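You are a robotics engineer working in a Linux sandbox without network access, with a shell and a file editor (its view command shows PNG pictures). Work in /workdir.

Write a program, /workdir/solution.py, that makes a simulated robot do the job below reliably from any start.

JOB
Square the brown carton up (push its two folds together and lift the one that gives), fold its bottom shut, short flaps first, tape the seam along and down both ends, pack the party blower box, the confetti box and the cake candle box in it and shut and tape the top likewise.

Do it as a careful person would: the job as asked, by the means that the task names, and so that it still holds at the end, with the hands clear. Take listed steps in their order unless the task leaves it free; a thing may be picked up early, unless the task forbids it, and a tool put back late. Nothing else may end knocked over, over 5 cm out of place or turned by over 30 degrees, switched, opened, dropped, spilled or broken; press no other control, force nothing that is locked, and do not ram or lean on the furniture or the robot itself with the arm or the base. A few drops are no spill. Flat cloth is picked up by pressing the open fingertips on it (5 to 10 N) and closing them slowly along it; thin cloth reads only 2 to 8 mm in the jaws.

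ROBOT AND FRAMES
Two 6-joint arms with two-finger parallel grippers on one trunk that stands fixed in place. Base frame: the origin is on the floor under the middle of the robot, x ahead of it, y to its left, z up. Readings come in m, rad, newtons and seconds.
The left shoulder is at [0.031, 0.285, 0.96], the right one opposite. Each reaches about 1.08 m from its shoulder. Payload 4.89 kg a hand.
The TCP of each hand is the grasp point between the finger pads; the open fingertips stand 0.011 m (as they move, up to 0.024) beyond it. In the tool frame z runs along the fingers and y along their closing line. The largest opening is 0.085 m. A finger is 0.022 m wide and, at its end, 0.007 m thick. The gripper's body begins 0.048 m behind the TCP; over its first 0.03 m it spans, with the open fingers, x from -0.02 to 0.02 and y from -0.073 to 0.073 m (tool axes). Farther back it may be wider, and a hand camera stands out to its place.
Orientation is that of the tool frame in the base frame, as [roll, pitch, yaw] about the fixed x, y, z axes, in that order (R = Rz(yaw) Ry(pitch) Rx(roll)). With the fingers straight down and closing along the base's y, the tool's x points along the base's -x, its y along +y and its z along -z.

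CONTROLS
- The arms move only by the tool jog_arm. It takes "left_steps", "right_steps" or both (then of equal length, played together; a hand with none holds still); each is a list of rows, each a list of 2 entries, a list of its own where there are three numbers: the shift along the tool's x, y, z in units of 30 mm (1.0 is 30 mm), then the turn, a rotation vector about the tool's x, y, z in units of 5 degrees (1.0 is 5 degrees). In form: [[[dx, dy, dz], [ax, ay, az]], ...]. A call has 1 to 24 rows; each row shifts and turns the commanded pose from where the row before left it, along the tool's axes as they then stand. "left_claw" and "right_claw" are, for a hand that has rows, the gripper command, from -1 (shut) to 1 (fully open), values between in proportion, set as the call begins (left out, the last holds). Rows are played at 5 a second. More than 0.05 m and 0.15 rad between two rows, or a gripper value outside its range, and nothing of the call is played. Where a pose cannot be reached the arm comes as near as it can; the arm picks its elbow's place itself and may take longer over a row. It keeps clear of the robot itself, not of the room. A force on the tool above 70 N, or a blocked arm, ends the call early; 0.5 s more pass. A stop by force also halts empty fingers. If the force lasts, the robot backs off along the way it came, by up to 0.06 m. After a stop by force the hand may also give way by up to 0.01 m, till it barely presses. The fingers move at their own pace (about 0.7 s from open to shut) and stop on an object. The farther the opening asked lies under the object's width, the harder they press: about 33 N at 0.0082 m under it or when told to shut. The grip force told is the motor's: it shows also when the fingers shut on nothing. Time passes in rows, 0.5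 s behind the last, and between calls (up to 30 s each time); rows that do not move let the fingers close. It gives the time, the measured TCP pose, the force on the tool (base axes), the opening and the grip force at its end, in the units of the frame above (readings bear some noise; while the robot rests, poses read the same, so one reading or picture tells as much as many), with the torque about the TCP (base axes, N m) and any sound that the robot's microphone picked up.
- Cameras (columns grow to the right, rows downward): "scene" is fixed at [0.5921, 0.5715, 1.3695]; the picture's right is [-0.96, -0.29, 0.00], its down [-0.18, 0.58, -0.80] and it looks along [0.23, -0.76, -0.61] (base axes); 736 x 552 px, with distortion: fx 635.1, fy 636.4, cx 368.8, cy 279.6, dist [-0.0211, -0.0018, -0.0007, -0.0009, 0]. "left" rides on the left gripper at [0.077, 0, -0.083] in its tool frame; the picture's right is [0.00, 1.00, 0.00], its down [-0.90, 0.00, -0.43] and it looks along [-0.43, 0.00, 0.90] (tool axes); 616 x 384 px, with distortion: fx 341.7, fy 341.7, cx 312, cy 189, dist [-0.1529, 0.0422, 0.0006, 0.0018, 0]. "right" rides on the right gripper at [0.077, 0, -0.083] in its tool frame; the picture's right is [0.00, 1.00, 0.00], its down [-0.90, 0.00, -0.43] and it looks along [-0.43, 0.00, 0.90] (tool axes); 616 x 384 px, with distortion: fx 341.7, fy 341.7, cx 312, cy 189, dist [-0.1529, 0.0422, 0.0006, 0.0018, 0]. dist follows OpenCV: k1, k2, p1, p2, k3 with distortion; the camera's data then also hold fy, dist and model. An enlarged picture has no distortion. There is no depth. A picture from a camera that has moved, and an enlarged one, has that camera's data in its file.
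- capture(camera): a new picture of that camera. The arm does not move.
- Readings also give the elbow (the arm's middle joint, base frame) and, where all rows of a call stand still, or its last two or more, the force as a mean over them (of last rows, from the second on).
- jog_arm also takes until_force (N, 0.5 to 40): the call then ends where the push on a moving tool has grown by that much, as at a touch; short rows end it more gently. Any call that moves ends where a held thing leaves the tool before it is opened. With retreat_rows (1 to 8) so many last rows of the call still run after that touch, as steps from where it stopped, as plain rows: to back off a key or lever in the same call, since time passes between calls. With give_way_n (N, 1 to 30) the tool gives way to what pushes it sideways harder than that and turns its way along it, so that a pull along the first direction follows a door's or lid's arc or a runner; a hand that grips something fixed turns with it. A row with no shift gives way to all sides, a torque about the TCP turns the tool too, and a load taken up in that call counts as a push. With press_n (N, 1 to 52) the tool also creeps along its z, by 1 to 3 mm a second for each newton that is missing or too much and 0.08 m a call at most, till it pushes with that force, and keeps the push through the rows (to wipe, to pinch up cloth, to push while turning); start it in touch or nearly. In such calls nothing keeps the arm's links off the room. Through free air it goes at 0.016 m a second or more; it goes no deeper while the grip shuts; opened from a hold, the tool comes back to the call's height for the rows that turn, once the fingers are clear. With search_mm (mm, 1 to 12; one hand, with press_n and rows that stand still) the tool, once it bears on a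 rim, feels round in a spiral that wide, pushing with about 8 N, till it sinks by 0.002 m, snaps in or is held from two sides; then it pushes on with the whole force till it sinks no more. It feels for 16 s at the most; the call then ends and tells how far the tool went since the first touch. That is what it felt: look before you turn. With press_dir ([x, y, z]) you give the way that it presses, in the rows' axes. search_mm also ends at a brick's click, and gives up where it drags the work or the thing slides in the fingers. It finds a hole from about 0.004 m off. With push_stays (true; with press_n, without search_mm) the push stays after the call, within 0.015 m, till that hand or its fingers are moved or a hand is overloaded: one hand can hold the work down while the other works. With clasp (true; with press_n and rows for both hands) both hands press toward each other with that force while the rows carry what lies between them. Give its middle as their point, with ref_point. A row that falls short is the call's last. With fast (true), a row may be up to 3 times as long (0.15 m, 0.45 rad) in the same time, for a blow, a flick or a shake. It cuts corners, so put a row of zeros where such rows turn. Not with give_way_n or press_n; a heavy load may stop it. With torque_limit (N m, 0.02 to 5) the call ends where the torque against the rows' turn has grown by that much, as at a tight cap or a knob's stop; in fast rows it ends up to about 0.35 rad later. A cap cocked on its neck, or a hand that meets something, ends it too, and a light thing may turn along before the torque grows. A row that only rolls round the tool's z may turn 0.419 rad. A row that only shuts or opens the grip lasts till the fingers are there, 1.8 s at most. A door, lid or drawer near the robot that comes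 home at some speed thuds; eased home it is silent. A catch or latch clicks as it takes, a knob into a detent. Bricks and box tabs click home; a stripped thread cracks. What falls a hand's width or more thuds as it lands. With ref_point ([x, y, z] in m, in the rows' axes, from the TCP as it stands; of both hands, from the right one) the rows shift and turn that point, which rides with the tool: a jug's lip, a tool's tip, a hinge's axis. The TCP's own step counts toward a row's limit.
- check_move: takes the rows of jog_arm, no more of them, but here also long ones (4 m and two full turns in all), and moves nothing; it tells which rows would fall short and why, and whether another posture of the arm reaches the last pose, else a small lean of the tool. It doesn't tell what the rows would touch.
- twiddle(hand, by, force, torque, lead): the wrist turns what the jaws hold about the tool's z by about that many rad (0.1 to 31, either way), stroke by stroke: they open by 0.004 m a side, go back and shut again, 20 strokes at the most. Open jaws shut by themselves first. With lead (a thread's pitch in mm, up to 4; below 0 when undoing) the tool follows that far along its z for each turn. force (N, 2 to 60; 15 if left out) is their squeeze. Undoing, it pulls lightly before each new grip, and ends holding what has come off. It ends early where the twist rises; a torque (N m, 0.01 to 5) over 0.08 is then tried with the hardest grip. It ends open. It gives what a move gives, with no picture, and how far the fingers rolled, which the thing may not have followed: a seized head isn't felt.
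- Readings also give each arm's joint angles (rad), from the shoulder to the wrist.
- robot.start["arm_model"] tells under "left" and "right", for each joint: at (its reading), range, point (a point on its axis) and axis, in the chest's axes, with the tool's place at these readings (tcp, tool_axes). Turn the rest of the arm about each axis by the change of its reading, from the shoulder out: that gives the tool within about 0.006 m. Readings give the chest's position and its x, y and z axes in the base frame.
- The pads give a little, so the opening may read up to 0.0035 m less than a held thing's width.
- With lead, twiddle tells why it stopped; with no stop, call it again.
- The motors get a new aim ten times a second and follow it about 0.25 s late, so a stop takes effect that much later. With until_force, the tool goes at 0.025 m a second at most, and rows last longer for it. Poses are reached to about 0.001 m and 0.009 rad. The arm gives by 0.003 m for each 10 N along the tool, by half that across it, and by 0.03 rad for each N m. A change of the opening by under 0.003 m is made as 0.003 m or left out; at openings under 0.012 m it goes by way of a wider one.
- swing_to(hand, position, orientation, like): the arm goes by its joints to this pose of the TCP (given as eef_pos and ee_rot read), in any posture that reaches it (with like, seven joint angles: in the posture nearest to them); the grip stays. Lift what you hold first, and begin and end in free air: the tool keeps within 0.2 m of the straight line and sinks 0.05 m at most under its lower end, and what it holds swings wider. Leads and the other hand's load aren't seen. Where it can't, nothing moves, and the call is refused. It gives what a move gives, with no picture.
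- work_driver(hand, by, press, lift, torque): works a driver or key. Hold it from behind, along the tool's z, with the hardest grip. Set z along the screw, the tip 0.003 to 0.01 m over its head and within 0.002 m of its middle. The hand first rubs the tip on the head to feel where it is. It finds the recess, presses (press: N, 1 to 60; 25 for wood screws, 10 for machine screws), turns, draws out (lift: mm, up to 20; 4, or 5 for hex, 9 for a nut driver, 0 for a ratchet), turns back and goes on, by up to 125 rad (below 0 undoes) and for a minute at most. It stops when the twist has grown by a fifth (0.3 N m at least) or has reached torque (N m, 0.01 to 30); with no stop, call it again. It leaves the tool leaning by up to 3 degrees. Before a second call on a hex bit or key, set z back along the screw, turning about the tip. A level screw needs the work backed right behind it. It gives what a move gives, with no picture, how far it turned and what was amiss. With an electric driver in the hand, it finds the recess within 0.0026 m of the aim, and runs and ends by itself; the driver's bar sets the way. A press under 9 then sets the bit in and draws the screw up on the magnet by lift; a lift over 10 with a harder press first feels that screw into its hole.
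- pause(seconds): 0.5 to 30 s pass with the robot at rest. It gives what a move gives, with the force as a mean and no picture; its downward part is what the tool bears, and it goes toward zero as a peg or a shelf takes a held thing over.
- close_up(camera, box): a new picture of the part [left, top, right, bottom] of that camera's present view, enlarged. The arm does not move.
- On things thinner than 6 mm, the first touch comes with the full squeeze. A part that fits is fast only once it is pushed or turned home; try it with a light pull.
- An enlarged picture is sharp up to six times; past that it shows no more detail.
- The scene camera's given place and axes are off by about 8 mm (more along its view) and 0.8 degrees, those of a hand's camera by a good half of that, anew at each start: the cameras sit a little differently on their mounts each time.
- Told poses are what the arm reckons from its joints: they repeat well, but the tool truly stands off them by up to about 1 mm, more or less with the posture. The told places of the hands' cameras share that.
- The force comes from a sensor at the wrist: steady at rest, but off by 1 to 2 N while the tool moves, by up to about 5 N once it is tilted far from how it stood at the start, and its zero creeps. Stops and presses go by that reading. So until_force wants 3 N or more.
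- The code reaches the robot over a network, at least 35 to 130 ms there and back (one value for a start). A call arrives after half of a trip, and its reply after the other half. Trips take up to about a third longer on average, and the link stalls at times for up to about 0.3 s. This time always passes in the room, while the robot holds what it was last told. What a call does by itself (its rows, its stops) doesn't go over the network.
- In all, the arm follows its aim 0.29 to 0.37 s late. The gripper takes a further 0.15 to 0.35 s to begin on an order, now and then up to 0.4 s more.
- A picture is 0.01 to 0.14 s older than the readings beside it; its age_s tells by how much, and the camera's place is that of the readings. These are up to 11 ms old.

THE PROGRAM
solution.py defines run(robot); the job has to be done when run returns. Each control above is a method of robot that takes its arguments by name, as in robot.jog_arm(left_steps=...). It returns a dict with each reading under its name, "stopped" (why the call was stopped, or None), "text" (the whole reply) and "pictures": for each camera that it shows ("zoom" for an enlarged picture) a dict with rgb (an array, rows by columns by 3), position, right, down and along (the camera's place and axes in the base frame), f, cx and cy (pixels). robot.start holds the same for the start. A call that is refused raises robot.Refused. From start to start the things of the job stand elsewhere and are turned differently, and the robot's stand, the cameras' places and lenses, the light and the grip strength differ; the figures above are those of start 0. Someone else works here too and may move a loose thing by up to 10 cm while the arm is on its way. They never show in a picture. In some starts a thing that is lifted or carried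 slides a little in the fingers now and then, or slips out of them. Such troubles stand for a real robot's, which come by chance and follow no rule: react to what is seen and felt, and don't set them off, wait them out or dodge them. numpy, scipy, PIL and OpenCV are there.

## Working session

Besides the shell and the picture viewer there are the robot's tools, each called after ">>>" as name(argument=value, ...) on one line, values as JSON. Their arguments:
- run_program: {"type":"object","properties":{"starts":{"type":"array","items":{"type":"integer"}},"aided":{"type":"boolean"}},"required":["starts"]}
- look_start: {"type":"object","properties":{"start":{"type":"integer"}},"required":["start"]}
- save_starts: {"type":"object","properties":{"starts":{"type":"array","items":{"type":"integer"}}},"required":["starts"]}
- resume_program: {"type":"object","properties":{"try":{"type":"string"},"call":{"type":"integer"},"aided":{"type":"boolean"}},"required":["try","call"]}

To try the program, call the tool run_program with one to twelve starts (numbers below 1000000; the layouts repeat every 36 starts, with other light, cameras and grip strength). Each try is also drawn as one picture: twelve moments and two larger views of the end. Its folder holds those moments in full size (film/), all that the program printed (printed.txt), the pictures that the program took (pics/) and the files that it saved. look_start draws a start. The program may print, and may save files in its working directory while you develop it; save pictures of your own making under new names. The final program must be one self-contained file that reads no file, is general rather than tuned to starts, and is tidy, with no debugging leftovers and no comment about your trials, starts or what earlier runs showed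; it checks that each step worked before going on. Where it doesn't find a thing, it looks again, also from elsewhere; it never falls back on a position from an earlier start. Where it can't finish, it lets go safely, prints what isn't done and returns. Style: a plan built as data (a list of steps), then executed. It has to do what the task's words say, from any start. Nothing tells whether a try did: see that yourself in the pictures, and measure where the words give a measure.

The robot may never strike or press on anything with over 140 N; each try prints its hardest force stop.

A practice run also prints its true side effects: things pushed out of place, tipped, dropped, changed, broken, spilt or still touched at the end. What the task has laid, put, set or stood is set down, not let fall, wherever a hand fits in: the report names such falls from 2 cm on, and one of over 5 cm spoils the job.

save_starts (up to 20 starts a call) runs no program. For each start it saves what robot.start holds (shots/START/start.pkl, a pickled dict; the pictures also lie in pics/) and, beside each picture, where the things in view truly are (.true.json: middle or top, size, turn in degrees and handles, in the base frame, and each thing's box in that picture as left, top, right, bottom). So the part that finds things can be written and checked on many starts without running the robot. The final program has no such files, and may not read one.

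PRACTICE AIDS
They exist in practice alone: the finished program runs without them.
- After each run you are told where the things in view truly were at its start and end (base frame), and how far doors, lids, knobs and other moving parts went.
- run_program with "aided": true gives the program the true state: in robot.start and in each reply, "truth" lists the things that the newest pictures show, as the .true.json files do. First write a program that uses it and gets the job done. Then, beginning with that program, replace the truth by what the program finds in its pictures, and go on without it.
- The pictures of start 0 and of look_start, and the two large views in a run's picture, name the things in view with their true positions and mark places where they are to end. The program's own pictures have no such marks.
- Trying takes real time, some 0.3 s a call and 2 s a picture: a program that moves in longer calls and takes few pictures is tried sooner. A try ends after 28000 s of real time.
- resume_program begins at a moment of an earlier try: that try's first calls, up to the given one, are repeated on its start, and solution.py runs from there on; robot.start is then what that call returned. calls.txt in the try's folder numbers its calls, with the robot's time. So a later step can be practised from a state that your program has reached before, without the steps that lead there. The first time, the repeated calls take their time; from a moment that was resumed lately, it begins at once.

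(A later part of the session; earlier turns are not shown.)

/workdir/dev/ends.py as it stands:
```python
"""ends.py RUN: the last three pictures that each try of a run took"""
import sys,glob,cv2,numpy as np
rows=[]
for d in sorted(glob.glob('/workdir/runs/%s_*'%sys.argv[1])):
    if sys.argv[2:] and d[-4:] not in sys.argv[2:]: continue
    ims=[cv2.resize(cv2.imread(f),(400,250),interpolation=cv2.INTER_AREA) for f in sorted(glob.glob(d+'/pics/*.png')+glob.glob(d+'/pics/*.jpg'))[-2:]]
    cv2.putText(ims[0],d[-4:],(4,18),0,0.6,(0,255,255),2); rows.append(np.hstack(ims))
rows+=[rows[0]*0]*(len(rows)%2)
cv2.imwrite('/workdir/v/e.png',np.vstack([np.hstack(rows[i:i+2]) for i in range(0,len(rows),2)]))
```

>>> run_program(starts=[1112,1113,1114,1115,1116,1117,1118,1119,1120,1121,1122,1123])

```text
start 1112: the program ran to its end; ended at 1006 s after 415 calls; force stops 0; side effects: none; picture: runs/071_start1112/film.png
truly, at the start (base frame, m): brown carton middle [0.764, -0.204, 0.742], turned -79.0 degrees; party blower box middle [0.756, 0.086, 0.768], turned 4.0 degrees; brown carton inside top [0.721, -0.213, 0.818], turned -79.0 degrees; confetti box middle [0.747, 0.181, 0.767], turned 8.0 degrees; cake candle box middle [0.765, -0.009, 0.763], turned 4.0 degrees; brown carton back bottom flap middle [0.707, -0.369, 0.751], turned to 0.0 degrees (shut 90.0, open 0.0); brown carton back wall middle [0.794, -0.351, 0.751], turned to 178.0 degrees (shut 90.0, open 0.0); order board middle [0.756, 0.086, 0.745], turned 5.0 degrees; brown carton front bottom flap middle [0.677, -0.222, 0.742], turned to 0.0 degrees (shut 90.0, open 0.0); brown carton left bottom flap middle [0.674, -0.187, 0.748], turned to 0.0 degrees (shut 90.0, open 0.0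); red tape gun middle [0.819, -0.594, 0.769], turned -13.0 degrees; brown carton back top flap middle [0.881, -0.334, 0.751], turned to 0.0 degrees (shut 90.0, open 0.0); brown carton left wall middle [0.757, -0.17, 0.748], turned to 2.0 degrees (shut 90.0, open 0.0); brown carton front top flap middle [0.851, -0.187, 0.742], turned to 0.0 degrees (shut 90.0, open 0.0); brown carton left top flap middle [0.841, -0.153, 0.748], turned to 0.0 degrees (shut 90.0, open 0.0)
truly, at the end (base frame, m): brown carton middle [0.747, -0.171, 0.792], turned -38.0 degrees; brown carton back top flap middle [0.679, -0.264, 0.843], turned to 90.3 degrees (shut 90.0, open 0.0); brown carton back wall middle [0.655, -0.295, 0.792], turned to 91.2 degrees (shut 90.0, open 0.0)
truly, parts that move: brown carton back bottom flap turns from 90 (shut) to 0 (open) degrees: 0 at the start, -9 to 90.5 on the way, 90 at the end; brown carton back wall turns from 90 (shut) to 0 (open) degrees: 178 at the start, 45 to 178 on the way, 91.2 at the end; brown carton front bottom flap turns from 90 (shut) to 0 (open) degrees: 0 at the start, -0.6 to 90.4 on the way, 90 at the end; brown carton left bottom flap turns from 90 (shut) to 0 (open) degrees: 0 at the start, 0 to 160.4 on the way, 89.7 at the end; brown carton back top flap turns from 90 (shut) to 0 (open) degrees: 0 at the start, -65.4 to 90.3 on the way, 90.3 at the end; brown carton left wall turns from 90 (shut) to 0 (open) degrees: 2 at the start, 2 to 135 on the way, 88.8 at the end; brown carton front top flap turns from 90 (shut) to 0 (open) degrees: 0 at the start, -64.5 to 90.4 on the way, 90.3 at the end; brown carton left top flap turns from 90 (shut) to 0 (open) degrees: 0 at the start, -1.1 to 161.9 on the way, 90 at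 the end
Setback while trying to pack the cake candle box: a hand has met something on its way in.
The carton is packed and taped.

start 1113: the program ran to its end; ended at 1080 s after 440 calls; force stops 0; side effects: none; picture: runs/071_start1113/film.png
truly, at the start (base frame, m): brown carton middle [0.844, -0.017, 0.742], turned -83.0 degrees; party blower box middle [0.86, 0.258, 0.768], turned 70.0 degrees; brown carton inside top [0.8, -0.022, 0.818], turned -83.0 degrees; confetti box middle [0.77, 0.287, 0.767], turned 74.0 degrees; cake candle box middle [0.95, 0.228, 0.763], turned 70.0 degrees; brown carton back bottom flap middle [0.774, -0.176, 0.751], turned to 0.0 degrees (shut 90.0, open 0.0); brown carton back wall middle [0.862, -0.165, 0.751], turned to 178.0 degrees (shut 90.0, open 0.0); red tape gun middle [0.841, -0.458, 0.769], turned 2.0 degrees; brown carton front bottom flap middle [0.756, -0.028, 0.742], turned to 0.0 degrees (shut 90.0, open 0.0); brown carton left bottom flap middle [0.755, 0.008, 0.748], turned to 0.0 degrees (shut 90.0, open 0.0); brown carton back top flap middle [0.951, -0.155, 0.751], turned to 0.0 degrees (shut 90.0, open 0.0); brown carton left wall middle [0.84, 0.018, 0.748], turned to 2.0 degrees (shut 90.0, open 0.0); brown carton front top flap middle [0.932, -0.006, 0.742], turned to 0.0 degrees (shut 90.0, open 0.0); order board middle [0.86, 0.258, 0.745], turned 72.0 degrees
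truly, at the end (base frame, m): brown carton middle [0.759, -0.157, 0.792], turned -36.0 degrees; brown carton back top flap middle [0.694, -0.252, 0.843], turned to 90.3 degrees (shut 90.0, open 0.0); brown carton back wall middle [0.671, -0.283, 0.792], turned to 91.9 degrees (shut 90.0, open 0.0)
truly, parts that move: brown carton back bottom flap turns from 90 (shut) to 0 (open) degrees: 0 at the start, -9.7 to 90.4 on the way, 90 at the end; brown carton back wall turns from 90 (shut) to 0 (open) degrees: 178 at the start, 45.4 to 178 on the way, 91.9 at the end; brown carton front bottom flap turns from 90 (shut) to 0 (open) degrees: 0 at the start, 0 to 90.4 on the way, 90 at the end; brown carton left bottom flap turns from 90 (shut) to 0 (open) degrees: 0 at the start, 0 to 160.3 on the way, 89.7 at the end; brown carton back top flap turns from 90 (shut) to 0 (open) degrees: 0 at the start, -64.8 to 90.4 on the way, 90.3 at the end; brown carton left wall turns from 90 (shut) to 0 (open) degrees: 2 at the start, 2 to 134.6 on the way, 88.1 at the end; brown carton front top flap turns from 90 (shut) to 0 (open) degrees: 0 at the start, -64.4 to 90.4 on the way, 90.3 at the end; brown carton left top flap turns from 90 (shut) to 0 (open) degrees: 0 at the start, -1 to 160.3 on the way, 90 at the end
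The carton is packed and taped.

start 1114: the program ran to its end; ended at 979 s after 417 calls; force stops 0; side effects: none; picture: runs/071_start1114/film.png
truly, at the start (base frame, m): brown carton middle [0.797, -0.112, 0.742], turned -97.0 degrees; party blower box middle [0.784, 0.196, 0.768], turned -25.0 degrees; brown carton inside top [0.753, -0.107, 0.818], turned -97.0 degrees; confetti box middle [0.821, 0.283, 0.767], turned -21.0 degrees; cake candle box middle [0.746, 0.109, 0.763], turned -25.0 degrees; brown carton back bottom flap middle [0.69, -0.25, 0.751], turned to 0.0 degrees (shut 90.0, open 0.0); order board middle [0.784, 0.196, 0.745], turned -23.0 degrees; brown carton right bottom flap middle [0.689, -0.285, 0.744], turned to -0.0 degrees (shut 90.0, open 0.0); brown carton front bottom flap middle [0.709, -0.101, 0.742], turned to 0.0 degrees (shut 90.0, open 0.0); brown carton left bottom flap middle [0.718, -0.067, 0.748], turned to 0.0 degrees (shut 90.0, open 0.0); brown carton back wall middle [0.778, -0.261, 0.751], turned to 178.0 degrees (shut 90.0, open 0.0); brown carton right wall middle [0.774, -0.296, 0.744], turned to 2.0 degrees (shut 90.0, open 0.0); brown carton left wall middle [0.802, -0.077, 0.748], turned to 2.0 degrees (shut 90.0, open 0.0)
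truly, at the end (base frame, m): brown carton middle [0.778, -0.136, 0.792], turned -39.0 degrees
truly, parts that move: brown carton back bottom flap turns from 90 (shut) to 0 (open) degrees: 0 at the start, -9.8 to 90.5 on the way, 90 at the end; brown carton right bottom flap turns from 90 (shut) to 0 (open) degrees: -0 at the start, -0 to 172 on the way, 89.7 at the end; brown carton front bottom flap turns from 90 (shut) to 0 (open) degrees: 0 at the start, -0.2 to 90.4 on the way, 90 at the end; brown carton left bottom flap turns from 90 (shut) to 0 (open) degrees: 0 at the start, 0 to 159.7 on the way, 89.7 at the end; brown carton back wall turns from 90 (shut) to 0 (open) degrees: 178 at the start, 45.2 to 178 on the way, 91.1 at the end; brown carton right wall turns from 90 (shut) to 0 (open) degrees: 2 at the start, 2 to 134.8 on the way, 88.9 at the end; brown carton left wall turns from 90 (shut) to 0 (open) degrees: 2 at the start, 2 to 134.8 on the way, 88.9 at the end; brown carton left top flap turns from 90 (shut) to 0 (open) degrees: 0 at the start, -1 to 163.1 on the way, 90 at the end
The carton is packed and taped.

start 1115: the program ran to its end; ended at 968 s after 386 calls; force stops 0; side effects: none; picture: runs/071_start1115/film.png
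truly, at the start (base frame, m): brown carton middle [0.756, -0.235, 0.742], turned -86.0 degrees; party blower box middle [0.757, 0.056, 0.768], turned 17.0 degrees; brown carton inside top [0.712, -0.238, 0.818], turned -86.0 degrees; confetti box middle [0.727, 0.146, 0.767], turned 21.0 degrees; cake candle box middle [0.787, -0.034, 0.763], turned 17.0 degrees; brown carton front bottom flap middle [0.668, -0.241, 0.742], turned to 0.0 degrees (shut 90.0, open 0.0); brown carton left bottom flap middle [0.669, -0.206, 0.748], turned to 0.0 degrees (shut 90.0, open 0.0); brown carton back bottom flap middle [0.677, -0.391, 0.751], turned to 0.0 degrees (shut 90.0, open 0.0); brown carton right bottom flap middle [0.684, -0.425, 0.744], turned to -0.0 degrees (shut 90.0, open 0.0); order board middle [0.757, 0.056, 0.745], turned 19.0 degrees; brown carton left wall middle [0.754, -0.2, 0.748], turned to 2.0 degrees (shut 90.0, open 0.0); brown carton back wall middle [0.766, -0.385, 0.751], turned to 178.0 degrees (shut 90.0, open 0.0); brown carton right wall middle [0.768, -0.42, 0.744], turned to 2.0 degrees (shut 90.0, open 0.0); brown carton left top flap middle [0.839, -0.195, 0.748], turned to 0.0 degrees (shut 90.0, open 0.0); brown carton front top flap middle [0.845, -0.23, 0.742], turned to 0.0 degrees (shut 90.0, open 0.0)
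truly, at the end (base frame, m): brown carton middle [0.751, -0.184, 0.792], turned -39.0 degrees; brown carton back top flap middle [0.679, -0.275, 0.843], turned to 90.3 degrees (shut 90.0, open 0.0); brown carton back wall middle [0.655, -0.305, 0.792], turned to 90.9 degrees (shut 90.0, open 0.0); brown carton left top flap middle [0.646, -0.198, 0.839], turned to 90.0 degrees (shut 90.0, open 0.0); brown carton right top flap middle [0.76, -0.292, 0.839], turned to 90.0 degrees (shut 90.0, open 0.0)
truly, parts that move: brown carton front bottom flap turns from 90 (shut) to 0 (open) degrees: 0 at the start, -1.5 to 90.5 on the way, 90 at the end; brown carton left bottom flap turns from 90 (shut) to 0 (open) degrees: 0 at the start, 0 to 158.7 on the way, 89.7 at the end; brown carton back bottom flap turns from 90 (shut) to 0 (open) degrees: 0 at the start, -9.3 to 90.5 on the way, 90 at the end; brown carton right bottom flap turns from 90 (shut) to 0 (open) degrees: -0 at the start, -0 to 172 on the way, 89.8 at the end; brown carton left wall turns from 90 (shut) to 0 (open) degrees: 2 at the start, 2 to 135 on the way, 89.1 at the end; brown carton back wall turns from 90 (shut) to 0 (open) degrees: 178 at the start, 45 to 178 on the way, 90.9 at the end; brown carton right wall turns from 90 (shut) to 0 (open) degrees: 2 at the start, 2 to 135 on the way, 89.1 at the end; brown carton left top flap turns from 90 (shut) to 0 (open) degrees: 0 at the start, -1 to 161 on the way, 90 at the end
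The carton is packed and taped.

start 1116: the program ran to its end; ended at 942 s after 390 calls; force stops 0; side effects: none; picture: runs/071_start1116/film.png
truly, at the start (base frame, m): party blower box middle [0.815, 0.095, 0.768], turned -176.0 degrees; brown carton inside top [0.747, -0.211, 0.818], turned -100.0 degrees; confetti box middle [0.825, 0.0, 0.767], turned -172.0 degrees; cake candle box middle [0.805, 0.189, 0.763], turned -176.0 degrees; brown carton back bottom flap middle [0.677, -0.351, 0.751], turned to 0.0 degrees (shut 90.0, open 0.0); brown carton right bottom flap middle [0.675, -0.386, 0.744], turned to -0.0 degrees (shut 90.0, open 0.0); brown carton front bottom flap middle [0.704, -0.204, 0.742], turned to 0.0 degrees (shut 90.0, open 0.0); brown carton left bottom flap middle [0.714, -0.17, 0.748], turned to 0.0 degrees (shut 90.0, open 0.0); brown carton back wall middle [0.765, -0.367, 0.751], turned to 178.0 degrees (shut 90.0, open 0.0); brown carton right wall middle [0.758, -0.402, 0.744], turned to 2.0 degrees (shut 90.0, open 0.0); order board middle [0.815, 0.095, 0.745], turned -174.0 degrees; brown carton left wall middle [0.797, -0.185, 0.748], turned to 2.0 degrees (shut 90.0, open 0.0); brown carton back top flap middle [0.852, -0.382, 0.751], turned to 0.0 degrees (shut 90.0, open 0.0); brown carton right top flap middle [0.842, -0.416, 0.744], turned to -0.0 degrees (shut 90.0, open 0.0)
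truly, at the end (base frame, m): brown carton middle [0.776, -0.146, 0.792], turned -39.0 degrees; brown carton back top flap middle [0.708, -0.24, 0.843], turned to 90.3 degrees (shut 90.0, open 0.0); brown carton back wall middle [0.684, -0.269, 0.792], turned to 92.0 degrees (shut 90.0, open 0.0)
truly, parts that move: brown carton back bottom flap turns from 90 (shut) to 0 (open) degrees: 0 at the start, -9.3 to 90.4 on the way, 90 at the end; brown carton right bottom flap turns from 90 (shut) to 0 (open) degrees: -0 at the start, -0 to 171.2 on the way, 89.7 at the end; brown carton front bottom flap turns from 90 (shut) to 0 (open) degrees: 0 at the start, -1.5 to 90.4 on the way, 90 at the end; brown carton left bottom flap turns from 90 (shut) to 0 (open) degrees: 0 at the start, 0 to 159.9 on the way, 89.7 at the end; brown carton back wall turns from 90 (shut) to 0 (open) degrees: 178 at the start, 45 to 178 on the way, 92 at the end; brown carton right wall turns from 90 (shut) to 0 (open) degrees: 2 at the start, 2 to 135 on the way, 88 at the end; brown carton left wall turns from 90 (shut) to 0 (open) degrees: 2 at the start, 2 to 135 on the way, 88 at the end; brown carton back top flap turns from 90 (shut) to 0 (open) degrees: 0 at the start, -65.3 to 90.3 on the way, 90.3 at the end
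The carton is packed and taped.

start 1117: the program ran to its end; ended at 1021 s after 415 calls; force stops 0; side effects: none; picture: runs/071_start1117/film.png
truly, at the start (base frame, m): brown carton middle [0.749, -0.073, 0.742], turned -108.0 degrees; party blower box middle [0.797, 0.234, 0.768], turned -23.0 degrees; brown carton inside top [0.706, -0.06, 0.818], turned -108.0 degrees; confetti box middle [0.831, 0.323, 0.767], turned -19.0 degrees; cake candle box middle [0.762, 0.146, 0.763], turned -23.0 degrees; brown carton back bottom flap middle [0.619, -0.189, 0.751], turned to 0.0 degrees (shut 90.0, open 0.0); brown carton right bottom flap middle [0.612, -0.224, 0.744], turned to -0.0 degrees (shut 90.0, open 0.0); brown carton back wall middle [0.703, -0.216, 0.751], turned to 178.0 degrees (shut 90.0, open 0.0); brown carton right wall middle [0.693, -0.25, 0.744], turned to 2.0 degrees (shut 90.0, open 0.0); brown carton front bottom flap middle [0.664, -0.046, 0.742], turned to 0.0 degrees (shut 90.0, open 0.0); brown carton left bottom flap middle [0.679, -0.014, 0.748], turned to 0.0 degrees (shut 90.0, open 0.0); brown carton back top flap middle [0.788, -0.243, 0.751], turned to 0.0 degrees (shut 90.0, open 0.0); brown carton left wall middle [0.76, -0.04, 0.748], turned to 2.0 degrees (shut 90.0, open 0.0); brown carton right top flap middle [0.774, -0.275, 0.744], turned to -0.0 degrees (shut 90.0, open 0.0); brown carton front top flap middle [0.834, -0.1, 0.742], turned to 0.0 degrees (shut 90.0, open 0.0); brown carton left top flap middle [0.841, -0.065, 0.748], turned to 0.0 degrees (shut 90.0, open 0.0)
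truly, at the end (base frame, m): brown carton middle [0.749, -0.133, 0.792], turned -38.0 degrees; brown carton back top flap middle [0.684, -0.228, 0.843], turned to 90.3 degrees (shut 90.0, open 0.0); brown carton back wall middle [0.661, -0.258, 0.792], turned to 92.6 degrees (shut 90.0, open 0.0)
truly, parts that move: brown carton back bottom flap turns from 90 (shut) to 0 (open) degrees: 0 at the start, -9.4 to 90.4 on the way, 90 at the end; brown carton right bottom flap turns from 90 (shut) to 0 (open) degrees: -0 at the start, -0 to 171.3 on the way, 89.7 at the end; brown carton back wall turns from 90 (shut) to 0 (open) degrees: 178 at the start, 45 to 178 on the way, 92.6 at the end; brown carton right wall turns from 90 (shut) to 0 (open) degrees: 2 at the start, 2 to 135 on the way, 87.4 at the end; brown carton front bottom flap turns from 90 (shut) to 0 (open) degrees: 0 at the start, -0.7 to 90.4 on the way, 90 at the end; brown carton left bottom flap turns from 90 (shut) to 0 (open) degrees: 0 at the start, 0 to 160.5 on the way, 89.7 at the end; brown carton back top flap turns from 90 (shut) to 0 (open) degrees: 0 at the start, -65.5 to 90.3 on the way, 90.3 at the end; brown carton left wall turns from 90 (shut) to 0 (open) degrees: 2 at the start, 2 to 135 on the way, 87.4 at the end
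The carton is packed and taped.

start 1118: the program ran to its end; ended at 1165 s after 469 calls; force stops 0; side effects: none; picture: runs/071_start1118/film.png
truly, at the start (base frame, m): brown carton middle [0.829, -0.171, 0.742], turned -101.0 degrees; party blower box middle [0.82, 0.139, 0.768], turned -178.0 degrees; brown carton inside top [0.785, -0.163, 0.818], turned -101.0 degrees; confetti box middle [0.826, 0.044, 0.767], turned -174.0 degrees; cake candle box middle [0.815, 0.234, 0.763], turned -178.0 degrees; brown carton back bottom flap middle [0.714, -0.302, 0.751], turned to 0.0 degrees (shut 90.0, open 0.0); brown carton right bottom flap middle [0.711, -0.337, 0.744], turned to -0.0 degrees (shut 90.0, open 0.0); order board middle [0.82, 0.139, 0.745], turned -177.0 degrees; brown carton back wall middle [0.801, -0.318, 0.751], turned to 178.0 degrees (shut 90.0, open 0.0); brown carton front bottom flap middle [0.741, -0.155, 0.742], turned to 0.0 degrees (shut 90.0, open 0.0); brown carton right wall middle [0.794, -0.353, 0.744], turned to 2.0 degrees (shut 90.0, open 0.0); brown carton left bottom flap middle [0.752, -0.121, 0.748], turned to 0.0 degrees (shut 90.0, open 0.0)
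truly, at the end (base frame, m): brown carton middle [0.779, -0.139, 0.792], turned -39.0 degrees; brown carton back top flap middle [0.709, -0.23, 0.843], turned to 90.3 degrees (shut 90.0, open 0.0)
truly, parts that move: brown carton back bottom flap turns from 90 (shut) to 0 (open) degrees: 0 at the start, -9.5 to 90.5 on the way, 90 at the end; brown carton right bottom flap turns from 90 (shut) to 0 (open) degrees: -0 at the start, -0 to 172 on the way, 89.8 at the end; brown carton back wall turns from 90 (shut) to 0 (open) degrees: 178 at the start, 45 to 178 on the way, 90.8 at the end; brown carton front bottom flap turns from 90 (shut) to 0 (open) degrees: 0 at the start, 0 to 90.5 on the way, 90 at the end; brown carton right wall turns from 90 (shut) to 0 (open) degrees: 2 at the start, 2 to 135 on the way, 89.2 at the end; brown carton left bottom flap turns from 90 (shut) to 0 (open) degrees: 0 at the start, 0 to 159 on the way, 89.7 at the end; brown carton left wall turns from 90 (shut) to 0 (open) degrees: 2 at the start, 2 to 135 on the way, 89.2 at the end; brown carton left top flap turns from 90 (shut) to 0 (open) degrees: 0 at the start, -1 to 164.4 on the way, 90 at the end
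Setback while trying to pack the party blower box: the party blower box sits askew in the fingers.
The carton is packed and taped.

start 1119: the program ran to its end; ended at 1022 s after 421 calls; force stops 0; side effects: none; picture: runs/071_start1119/film.png
truly, at the start (base frame, m): brown carton middle [0.723, -0.207, 0.742], turned -70.0 degrees; party blower box middle [0.859, 0.123, 0.768], turned 166.0 degrees; brown carton inside top [0.681, -0.222, 0.818], turned -70.0 degrees; confetti box middle [0.838, 0.03, 0.767], turned 170.0 degrees; cake candle box middle [0.88, 0.215, 0.763], turned 166.0 degrees; brown carton back bottom flap middle [0.689, -0.378, 0.751], turned to 0.0 degrees (shut 90.0, open 0.0); brown carton back wall middle [0.773, -0.348, 0.751], turned to 178.0 degrees (shut 90.0, open 0.0); brown carton front bottom flap middle [0.639, -0.237, 0.742], turned to 0.0 degrees (shut 90.0, open 0.0); brown carton left bottom flap middle [0.631, -0.202, 0.748], turned to 0.0 degrees (shut 90.0, open 0.0); brown carton back top flap middle [0.857, -0.319, 0.751], turned to 0.0 degrees (shut 90.0, open 0.0); brown carton left wall middle [0.711, -0.174, 0.748], turned to 2.0 degrees (shut 90.0, open 0.0); red tape gun middle [0.9, -0.565, 0.769], turned -3.0 degrees; brown carton front top flap middle [0.806, -0.177, 0.742], turned to 0.0 degrees (shut 90.0, open 0.0); brown carton left top flap middle [0.791, -0.146, 0.748], turned to 0.0 degrees (shut 90.0, open 0.0); order board middle [0.859, 0.123, 0.745], turned 167.0 degrees
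truly, at the end (base frame, m): brown carton middle [0.753, -0.14, 0.792], turned -39.0 degrees; brown carton back top flap middle [0.681, -0.23, 0.843], turned to 90.3 degrees (shut 90.0, open 0.0); brown carton back wall middle [0.657, -0.26, 0.792], turned to 91.0 degrees (shut 90.0, open 0.0)
truly, parts that move: brown carton back bottom flap turns from 90 (shut) to 0 (open) degrees: 0 at the start, -9.4 to 90.5 on the way, 90 at the end; brown carton back wall turns from 90 (shut) to 0 (open) degrees: 178 at the start, 45 to 178 on the way, 91 at the end; brown carton front bottom flap turns from 90 (shut) to 0 (open) degrees: 0 at the start, -1.5 to 90.4 on the way, 90 at the end; brown carton left bottom flap turns from 90 (shut) to 0 (open) degrees: 0 at the start, 0 to 158.4 on the way, 89.7 at the end; brown carton back top flap turns from 90 (shut) to 0 (open) degrees: 0 at the start, -65.2 to 90.4 on the way, 90.3 at the end; brown carton left wall turns from 90 (shut) to 0 (open) degrees: 2 at the start, 2 to 135 on the way, 89 at the end; brown carton front top flap turns from 90 (shut) to 0 (open) degrees: 0 at the start, -64.8 to 90.4 on the way, 90.3 at the end; brown carton left top flap turns from 90 (shut) to 0 (open) degrees: 0 at the start, -0.9 to 163.6 on the way, 90 at the end
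The carton is packed and taped.

start 1120: the program ran to its end; ended at 1000 s after 413 calls; force stops 0; side effects: none; picture: runs/071_start1120/film.png
truly, at the start (base frame, m): brown carton middle [0.72, -0.092, 0.742], turned -95.0 degrees; party blower box middle [0.798, 0.199, 0.768], turned -10.0 degrees; brown carton inside top [0.675, -0.088, 0.818], turned -95.0 degrees; confetti box middle [0.811, 0.293, 0.767], turned -6.0 degrees; cake candle box middle [0.784, 0.104, 0.763], turned -10.0 degrees; brown carton back wall middle [0.708, -0.241, 0.751], turned to 178.0 degrees (shut 90.0, open 0.0); brown carton back bottom flap middle [0.619, -0.234, 0.751], turned to 0.0 degrees (shut 90.0, open 0.0); order board middle [0.798, 0.199, 0.745], turned -8.0 degrees; brown carton back top flap middle [0.796, -0.248, 0.751], turned to 0.0 degrees (shut 90.0, open 0.0); brown carton front bottom flap middle [0.631, -0.084, 0.742], turned to 0.0 degrees (shut 90.0, open 0.0); brown carton left wall middle [0.723, -0.057, 0.748], turned to 2.0 degrees (shut 90.0, open 0.0); brown carton left bottom flap middle [0.638, -0.05, 0.748], turned to 0.0 degrees (shut 90.0, open 0.0); brown carton front top flap middle [0.808, -0.099, 0.742], turned to 0.0 degrees (shut 90.0, open 0.0); brown carton left top flap middle [0.807, -0.064, 0.748], turned to 0.0 degrees (shut 90.0, open 0.0); red tape gun middle [0.77, -0.507, 0.769], turned 14.0 degrees
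truly, at the end (base frame, m): brown carton middle [0.749, -0.138, 0.792], turned -38.0 degrees; brown carton back top flap middle [0.681, -0.231, 0.843], turned to 90.3 degrees (shut 90.0, open 0.0); brown carton back wall middle [0.657, -0.261, 0.792], turned to 91.3 degrees (shut 90.0, open 0.0)
truly, parts that move: brown carton back wall turns from 90 (shut) to 0 (open) degrees: 178 at the start, 45 to 178 on the way, 91.3 at the end; brown carton back bottom flap turns from 90 (shut) to 0 (open) degrees: 0 at the start, -9.3 to 90.4 on the way, 90 at the end; brown carton back top flap turns from 90 (shut) to 0 (open) degrees: 0 at the start, -65 to 90.4 on the way, 90.3 at the end; brown carton front bottom flap turns from 90 (shut) to 0 (open) degrees: 0 at the start, 0 to 90.4 on the way, 90 at the end; brown carton left wall turns from 90 (shut) to 0 (open) degrees: 2 at the start, 2 to 135 on the way, 88.7 at the end; brown carton left bottom flap turns from 90 (shut) to 0 (open) degrees: 0 at the start, 0 to 160.4 on the way, 89.7 at the end; brown carton front top flap turns from 90 (shut) to 0 (open) degrees: 0 at the start, -64.2 to 90.4 on the way, 90.3 at the end; brown carton left top flap turns from 90 (shut) to 0 (open) degrees: 0 at the start, -1 to 163.9 on the way, 90 at the end
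The carton is packed and taped.

start 1121: the program ran to its end; ended at 1054 s after 441 calls; force stops 0; side effects: none; picture: runs/071_start1121/film.png
truly, at the start (base frame, m): brown carton middle [0.82, -0.094, 0.742], turned -97.0 degrees; party blower box middle [0.887, 0.203, 0.768], turned 140.0 degrees; brown carton inside top [0.776, -0.089, 0.818], turned -97.0 degrees; confetti box middle [0.828, 0.129, 0.767], turned 144.0 degrees; cake candle box middle [0.947, 0.277, 0.763], turned 140.0 degrees; brown carton back bottom flap middle [0.714, -0.232, 0.751], turned to 0.0 degrees (shut 90.0, open 0.0); brown carton back wall middle [0.802, -0.243, 0.751], turned to 178.0 degrees (shut 90.0, open 0.0); brown carton front bottom flap middle [0.732, -0.084, 0.742], turned to 0.0 degrees (shut 90.0, open 0.0); brown carton left bottom flap middle [0.74, -0.049, 0.748], turned to 0.0 degrees (shut 90.0, open 0.0); brown carton back top flap middle [0.89, -0.254, 0.751], turned to 0.0 degrees (shut 90.0, open 0.0); brown carton left wall middle [0.824, -0.059, 0.748], turned to 2.0 degrees (shut 90.0, open 0.0); brown carton front top flap middle [0.908, -0.105, 0.742], turned to 0.0 degrees (shut 90.0, open 0.0); brown carton left top flap middle [0.909, -0.07, 0.748], turned to 0.0 degrees (shut 90.0, open 0.0)
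truly, at the end (base frame, m): brown carton middle [0.824, -0.137, 0.792], turned -38.0 degrees
truly, parts that move: brown carton back bottom flap turns from 90 (shut) to 0 (open) degrees: 0 at the start, -9.7 to 90.5 on the way, 90 at the end; brown carton back wall turns from 90 (shut) to 0 (open) degrees: 178 at the start, 45 to 178 on the way, 91 at the end; brown carton front bottom flap turns from 90 (shut) to 0 (open) degrees: 0 at the start, -1.5 to 90.4 on the way, 90 at the end; brown carton left bottom flap turns from 90 (shut) to 0 (open) degrees: 0 at the start, 0 to 159.7 on the way, 89.7 at the end; brown carton back top flap turns from 90 (shut) to 0 (open) degrees: 0 at the start, -65.3 to 90.4 on the way, 90.3 at the end; brown carton left wall turns from 90 (shut) to 0 (open) degrees: 2 at the start, 2 to 135 on the way, 89 at the end; brown carton front top flap turns from 90 (shut) to 0 (open) degrees: 0 at the start, -65 to 90.4 on the way, 90.3 at the end; brown carton left top flap turns from 90 (shut) to 0 (open) degrees: 0 at the start, -0.9 to 162.3 on the way, 90 at the end
The carton is packed and taped.

start 1122: the program ran to its end; ended at 910 s after 371 calls; force stops 0; side effects: none; picture: runs/071_start1122/film.png
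truly, at the start (base frame, m): brown carton middle [0.794, -0.175, 0.742], turned -90.0 degrees; party blower box middle [0.731, 0.145, 0.768], turned -155.0 degrees; brown carton inside top [0.749, -0.175, 0.818], turned -90.0 degrees; confetti box middle [0.774, 0.06, 0.767], turned -151.0 degrees; cake candle box middle [0.688, 0.229, 0.763], turned -155.0 degrees; order board middle [0.731, 0.145, 0.745], turned -153.0 degrees; brown carton back bottom flap middle [0.705, -0.325, 0.751], turned to 0.0 degrees (shut 90.0, open 0.0); brown carton front bottom flap middle [0.705, -0.175, 0.742], turned to 0.0 degrees (shut 90.0, open 0.0); brown carton left bottom flap middle [0.708, -0.14, 0.748], turned to 0.0 degrees (shut 90.0, open 0.0); brown carton right bottom flap middle [0.709, -0.36, 0.744], turned to -0.0 degrees (shut 90.0, open 0.0); brown carton back wall middle [0.794, -0.325, 0.751], turned to 178.0 degrees (shut 90.0, open 0.0); brown carton left wall middle [0.793, -0.14, 0.748], turned to 2.0 degrees (shut 90.0, open 0.0); brown carton right wall middle [0.794, -0.36, 0.744], turned to 2.0 degrees (shut 90.0, open 0.0); brown carton back top flap middle [0.883, -0.325, 0.751], turned to 0.0 degrees (shut 90.0, open 0.0); brown carton front top flap middle [0.882, -0.175, 0.742], turned to 0.0 degrees (shut 90.0, open 0.0); brown carton left top flap middle [0.878, -0.14, 0.748], turned to 0.0 degrees (shut 90.0, open 0.0)
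truly, at the end (base frame, m): brown carton middle [0.747, -0.139, 0.792], turned -39.0 degrees; brown carton back top flap middle [0.68, -0.233, 0.843], turned to 90.3 degrees (shut 90.0, open 0.0); brown carton back wall middle [0.656, -0.263, 0.792], turned to 92.6 degrees (shut 90.0, open 0.0)
truly, parts that move: brown carton back bottom flap turns from 90 (shut) to 0 (open) degrees: 0 at the start, -9.4 to 90.4 on the way, 90 at the end; brown carton front bottom flap turns from 90 (shut) to 0 (open) degrees: 0 at the start, -1.3 to 90.4 on the way, 90 at the end; brown carton left bottom flap turns from 90 (shut) to 0 (open) degrees: 0 at the start, 0 to 159.5 on the way, 89.7 at the end; brown carton right bottom flap turns from 90 (shut) to 0 (open) degrees: -0 at the start, -0 to 172 on the way, 89.7 at the end; brown carton back wall turns from 90 (shut) to 0 (open) degrees: 178 at the start, 45 to 178 on the way, 92.6 at the end; brown carton left wall turns from 90 (shut) to 0 (open) degrees: 2 at the start, 2 to 135 on the way, 87.4 at the end; brown carton right wall turns from 90 (shut) to 0 (open) degrees: 2 at the start, 2 to 135 on the way, 87.4 at the end; brown carton back top flap turns from 90 (shut) to 0 (open) degrees: 0 at the start, -65.2 to 90.3 on the way, 90.3 at the end
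The carton is packed and taped.

start 1123: the program ran to its end; ended at 944 s after 391 calls; force stops 0; side effects: none; picture: runs/071_start1123/film.png
truly, at the start (base frame, m): brown carton middle [0.78, -0.235, 0.742], turned -90.0 degrees; party blower box middle [0.721, 0.067, 0.768], turned -157.0 degrees; brown carton inside top [0.735, -0.235, 0.818], turned -90.0 degrees; confetti box middle [0.76, -0.02, 0.767], turned -154.0 degrees; cake candle box middle [0.682, 0.154, 0.763], turned -157.0 degrees; brown carton back bottom flap middle [0.691, -0.385, 0.751], turned to 0.0 degrees (shut 90.0, open 0.0); brown carton right bottom flap middle [0.695, -0.42, 0.744], turned to -0.0 degrees (shut 90.0, open 0.0); order board middle [0.721, 0.067, 0.745], turned -156.0 degrees; brown carton front bottom flap middle [0.691, -0.235, 0.742], turned to 0.0 degrees (shut 90.0, open 0.0); brown carton left bottom flap middle [0.695, -0.2, 0.748], turned to 0.0 degrees (shut 90.0, open 0.0); brown carton back wall middle [0.78, -0.385, 0.751], turned to 178.0 degrees (shut 90.0, open 0.0); brown carton right wall middle [0.78, -0.42, 0.744], turned to 2.0 degrees (shut 90.0, open 0.0); brown carton left wall middle [0.78, -0.2, 0.748], turned to 2.0 degrees (shut 90.0, open 0.0); brown carton back top flap middle [0.869, -0.385, 0.751], turned to 0.0 degrees (shut 90.0, open 0.0); brown carton right top flap middle [0.865, -0.42, 0.744], turned to -0.0 degrees (shut 90.0, open 0.0); red tape gun middle [0.791, -0.63, 0.769], turned 0.0 degrees
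truly, at the end (base frame, m): brown carton middle [0.75, -0.202, 0.792], turned -38.0 degrees; brown carton back top flap middle [0.68, -0.295, 0.843], turned to 90.3 degrees (shut 90.0, open 0.0); brown carton back wall middle [0.657, -0.325, 0.792], turned to 91.4 degrees (shut 90.0, open 0.0); brown carton left top flap middle [0.646, -0.217, 0.839], turned to 90.0 degrees (shut 90.0, open 0.0); brown carton right top flap middle [0.76, -0.31, 0.839], turned to 90.0 degrees (shut 90.0, open 0.0)
truly, parts that move: brown carton back bottom flap turns from 90 (shut) to 0 (open) degrees: 0 at the start, -9.4 to 90.4 on the way, 90 at the end; brown carton right bottom flap turns from 90 (shut) to 0 (open) degrees: -0 at the start, -0 to 172 on the way, 89.7 at the end; brown carton front bottom flap turns from 90 (shut) to 0 (open) degrees: 0 at the start, 0 to 90.4 on the way, 90 at the end; brown carton left bottom flap turns from 90 (shut) to 0 (open) degrees: 0 at the start, 0 to 159.9 on the way, 89.7 at the end; brown carton back wall turns from 90 (shut) to 0 (open) degrees: 178 at the start, 45 to 178 on the way, 91.4 at the end; brown carton right wall turns from 90 (shut) to 0 (open) degrees: 2 at the start, 2 to 135 on the way, 88.6 at the end; brown carton left wall turns from 90 (shut) to 0 (open) degrees: 2 at the start, 2 to 135 on the way, 88.6 at the end; brown carton back top flap turns from 90 (shut) to 0 (open) degrees: 0 at the start, -65.4 to 90.3 on the way, 90.3 at the end
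The carton is packed and taped.
```

```bash
cd /workdir; cmp solution.py dev/solution_071.py && cmp solution.py runs/071_start1112/solution.py && echo same; python3 dev/ends.py 071; ls runs/071_start1112/pics | grep png | tr '\n' ' '; ls runs/071_start1112/film; cat runs/071_start1112/printed.txt; ls -d runs/07*
```

```text
same
000_left.png 000_right.png 000_scene.png 003_left.png 006_left.png 010_left.png 014_right.png 016_right.png 019_right.png 023_right.png 047_right.png 050_right.png 075_right.png 078_right.png 091_right.png 093_right.png 111_right.png 113_right.png 126_right.png 128_right.png 139_right.png 141_right.png 151_right.png 153_right.png 156_right.png 163_right.png 167_right.png 176_right.png 192_right.png 217_right.png 219_right.png 221_right.png 224_right.png 227_left.png 244_right.png 247_right.png 258_right.png 260_right.png 276_right.png 278_right.png 280_right.png 287_right.png 293_right.png 296_right.png 298_right.png 300_right.png 306_right.png 313_right.png 315_right.png 317_right.png 319_right.png 328_left.png 330_left.png 333_left.png 336_right.png 338_right.png 340_right.png 343_right.png 347_right.png 353_right.png 359_right.png 361_right.png 364_right.png 374_right.png 376_right.png 386_right.png 388_right.png 399_right.png 401_right.png 403_right.png 409_right.png 413_right.png 422_right.png 437_right.png 459_right.png 461_right.png 463_right.png 466_right.png 469_left.png 00_0s.png
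01_44s.png
02_80s.png
03_123s.png
04_179s.png
05_252s.png
06_313s.png
07_441s.png
08_611s.png
09_761s.png
10_892s.png
11_1006s.png
Setback while trying to pack the cake candle box: a hand has met something on its way in.
The carton is packed and taped.
runs/070_start1100
runs/070_start1101
runs/070_start1102
runs/070_start1103
runs/070_start1104
runs/070_start1105
runs/070_start1106
runs/070_start1107
runs/070_start1108
runs/070_start1109
runs/070_start1110
runs/070_start1111
runs/071_start1112
runs/071_start1113
runs/071_start1114
runs/071_start1115
runs/071_start1116
runs/071_start1117
runs/071_start1118
runs/071_start1119
runs/071_start1120
runs/071_start1121
runs/071_start1122
runs/071_start1123
```

View /workdir/v/e.png

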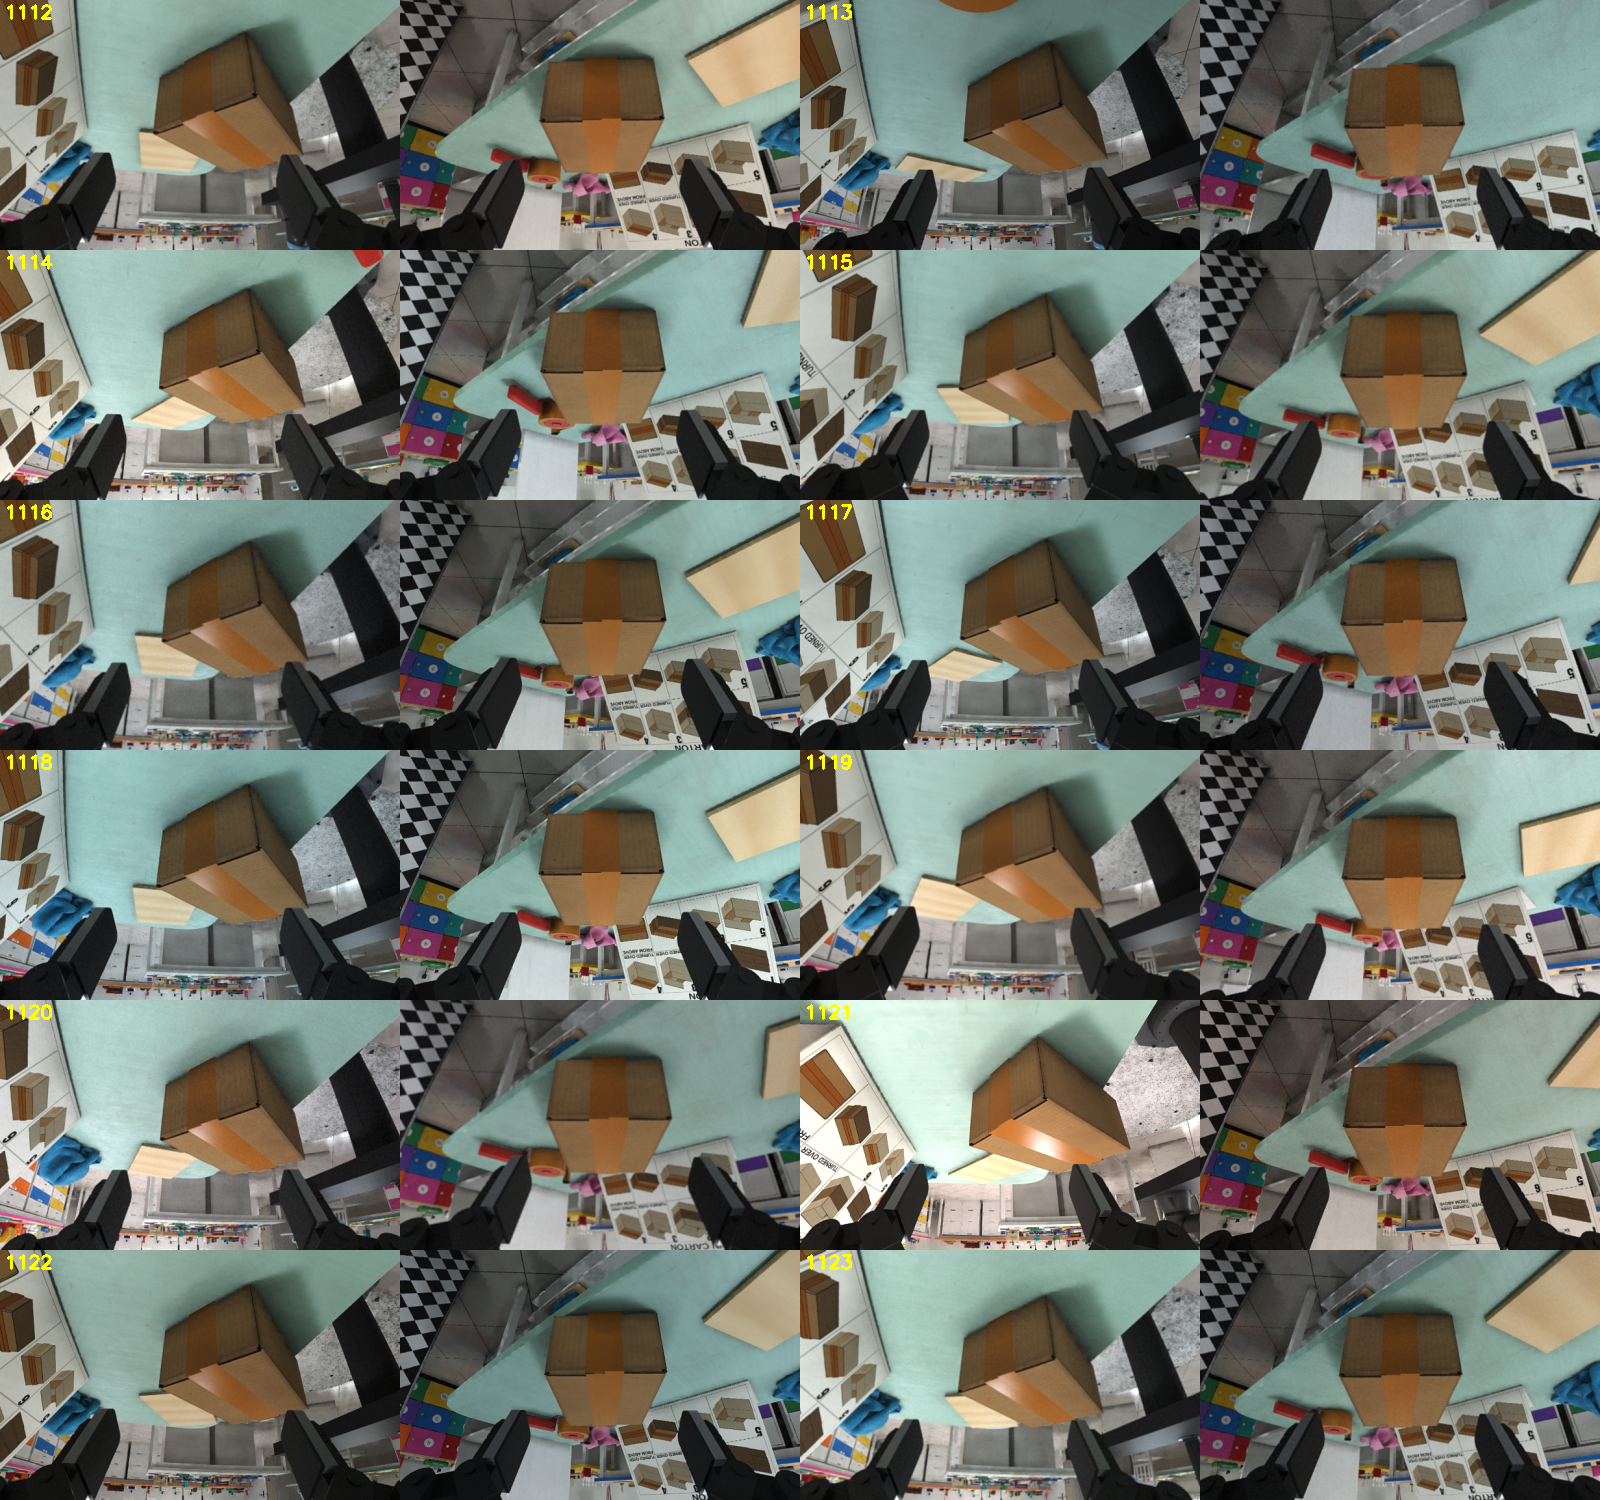

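```bash
cd /workdir; cat > dev/mids.py <<'E'
"""mids.py RUN: the bottom's tape at both ends and the packed boxes, for each try of a run"""
import sys,glob,cv2,numpy as np
rows=[]
for d in sorted(glob.glob('/workdir/runs/%s_*'%sys.argv[1])):
    P=sorted(glob.glob(d+'/pics/*.png')); k=next(i for i,p in enumerate(P) if i>12 and 'left' in p)
    ims=[cv2.resize(cv2.imread(f)[:,90:526],(266,234),interpolation=cv2.INTER_AREA) for f in (P[k-1],P[k],P[-19])]
    cv2.putText(ims[0],d[-4:],(4,18),0,0.6,(0,255,255),2); rows.append(np.hstack(ims))
rows+=[rows[0]*0]*(len(rows)%2)
cv2.imwrite('/workdir/v/m.png',np.vstack([np.hstack(rows[i:i+2]) for i in range(0,len(rows),2)]))
E
python3 dev/mids.py 071
```

```text
(no output)
```

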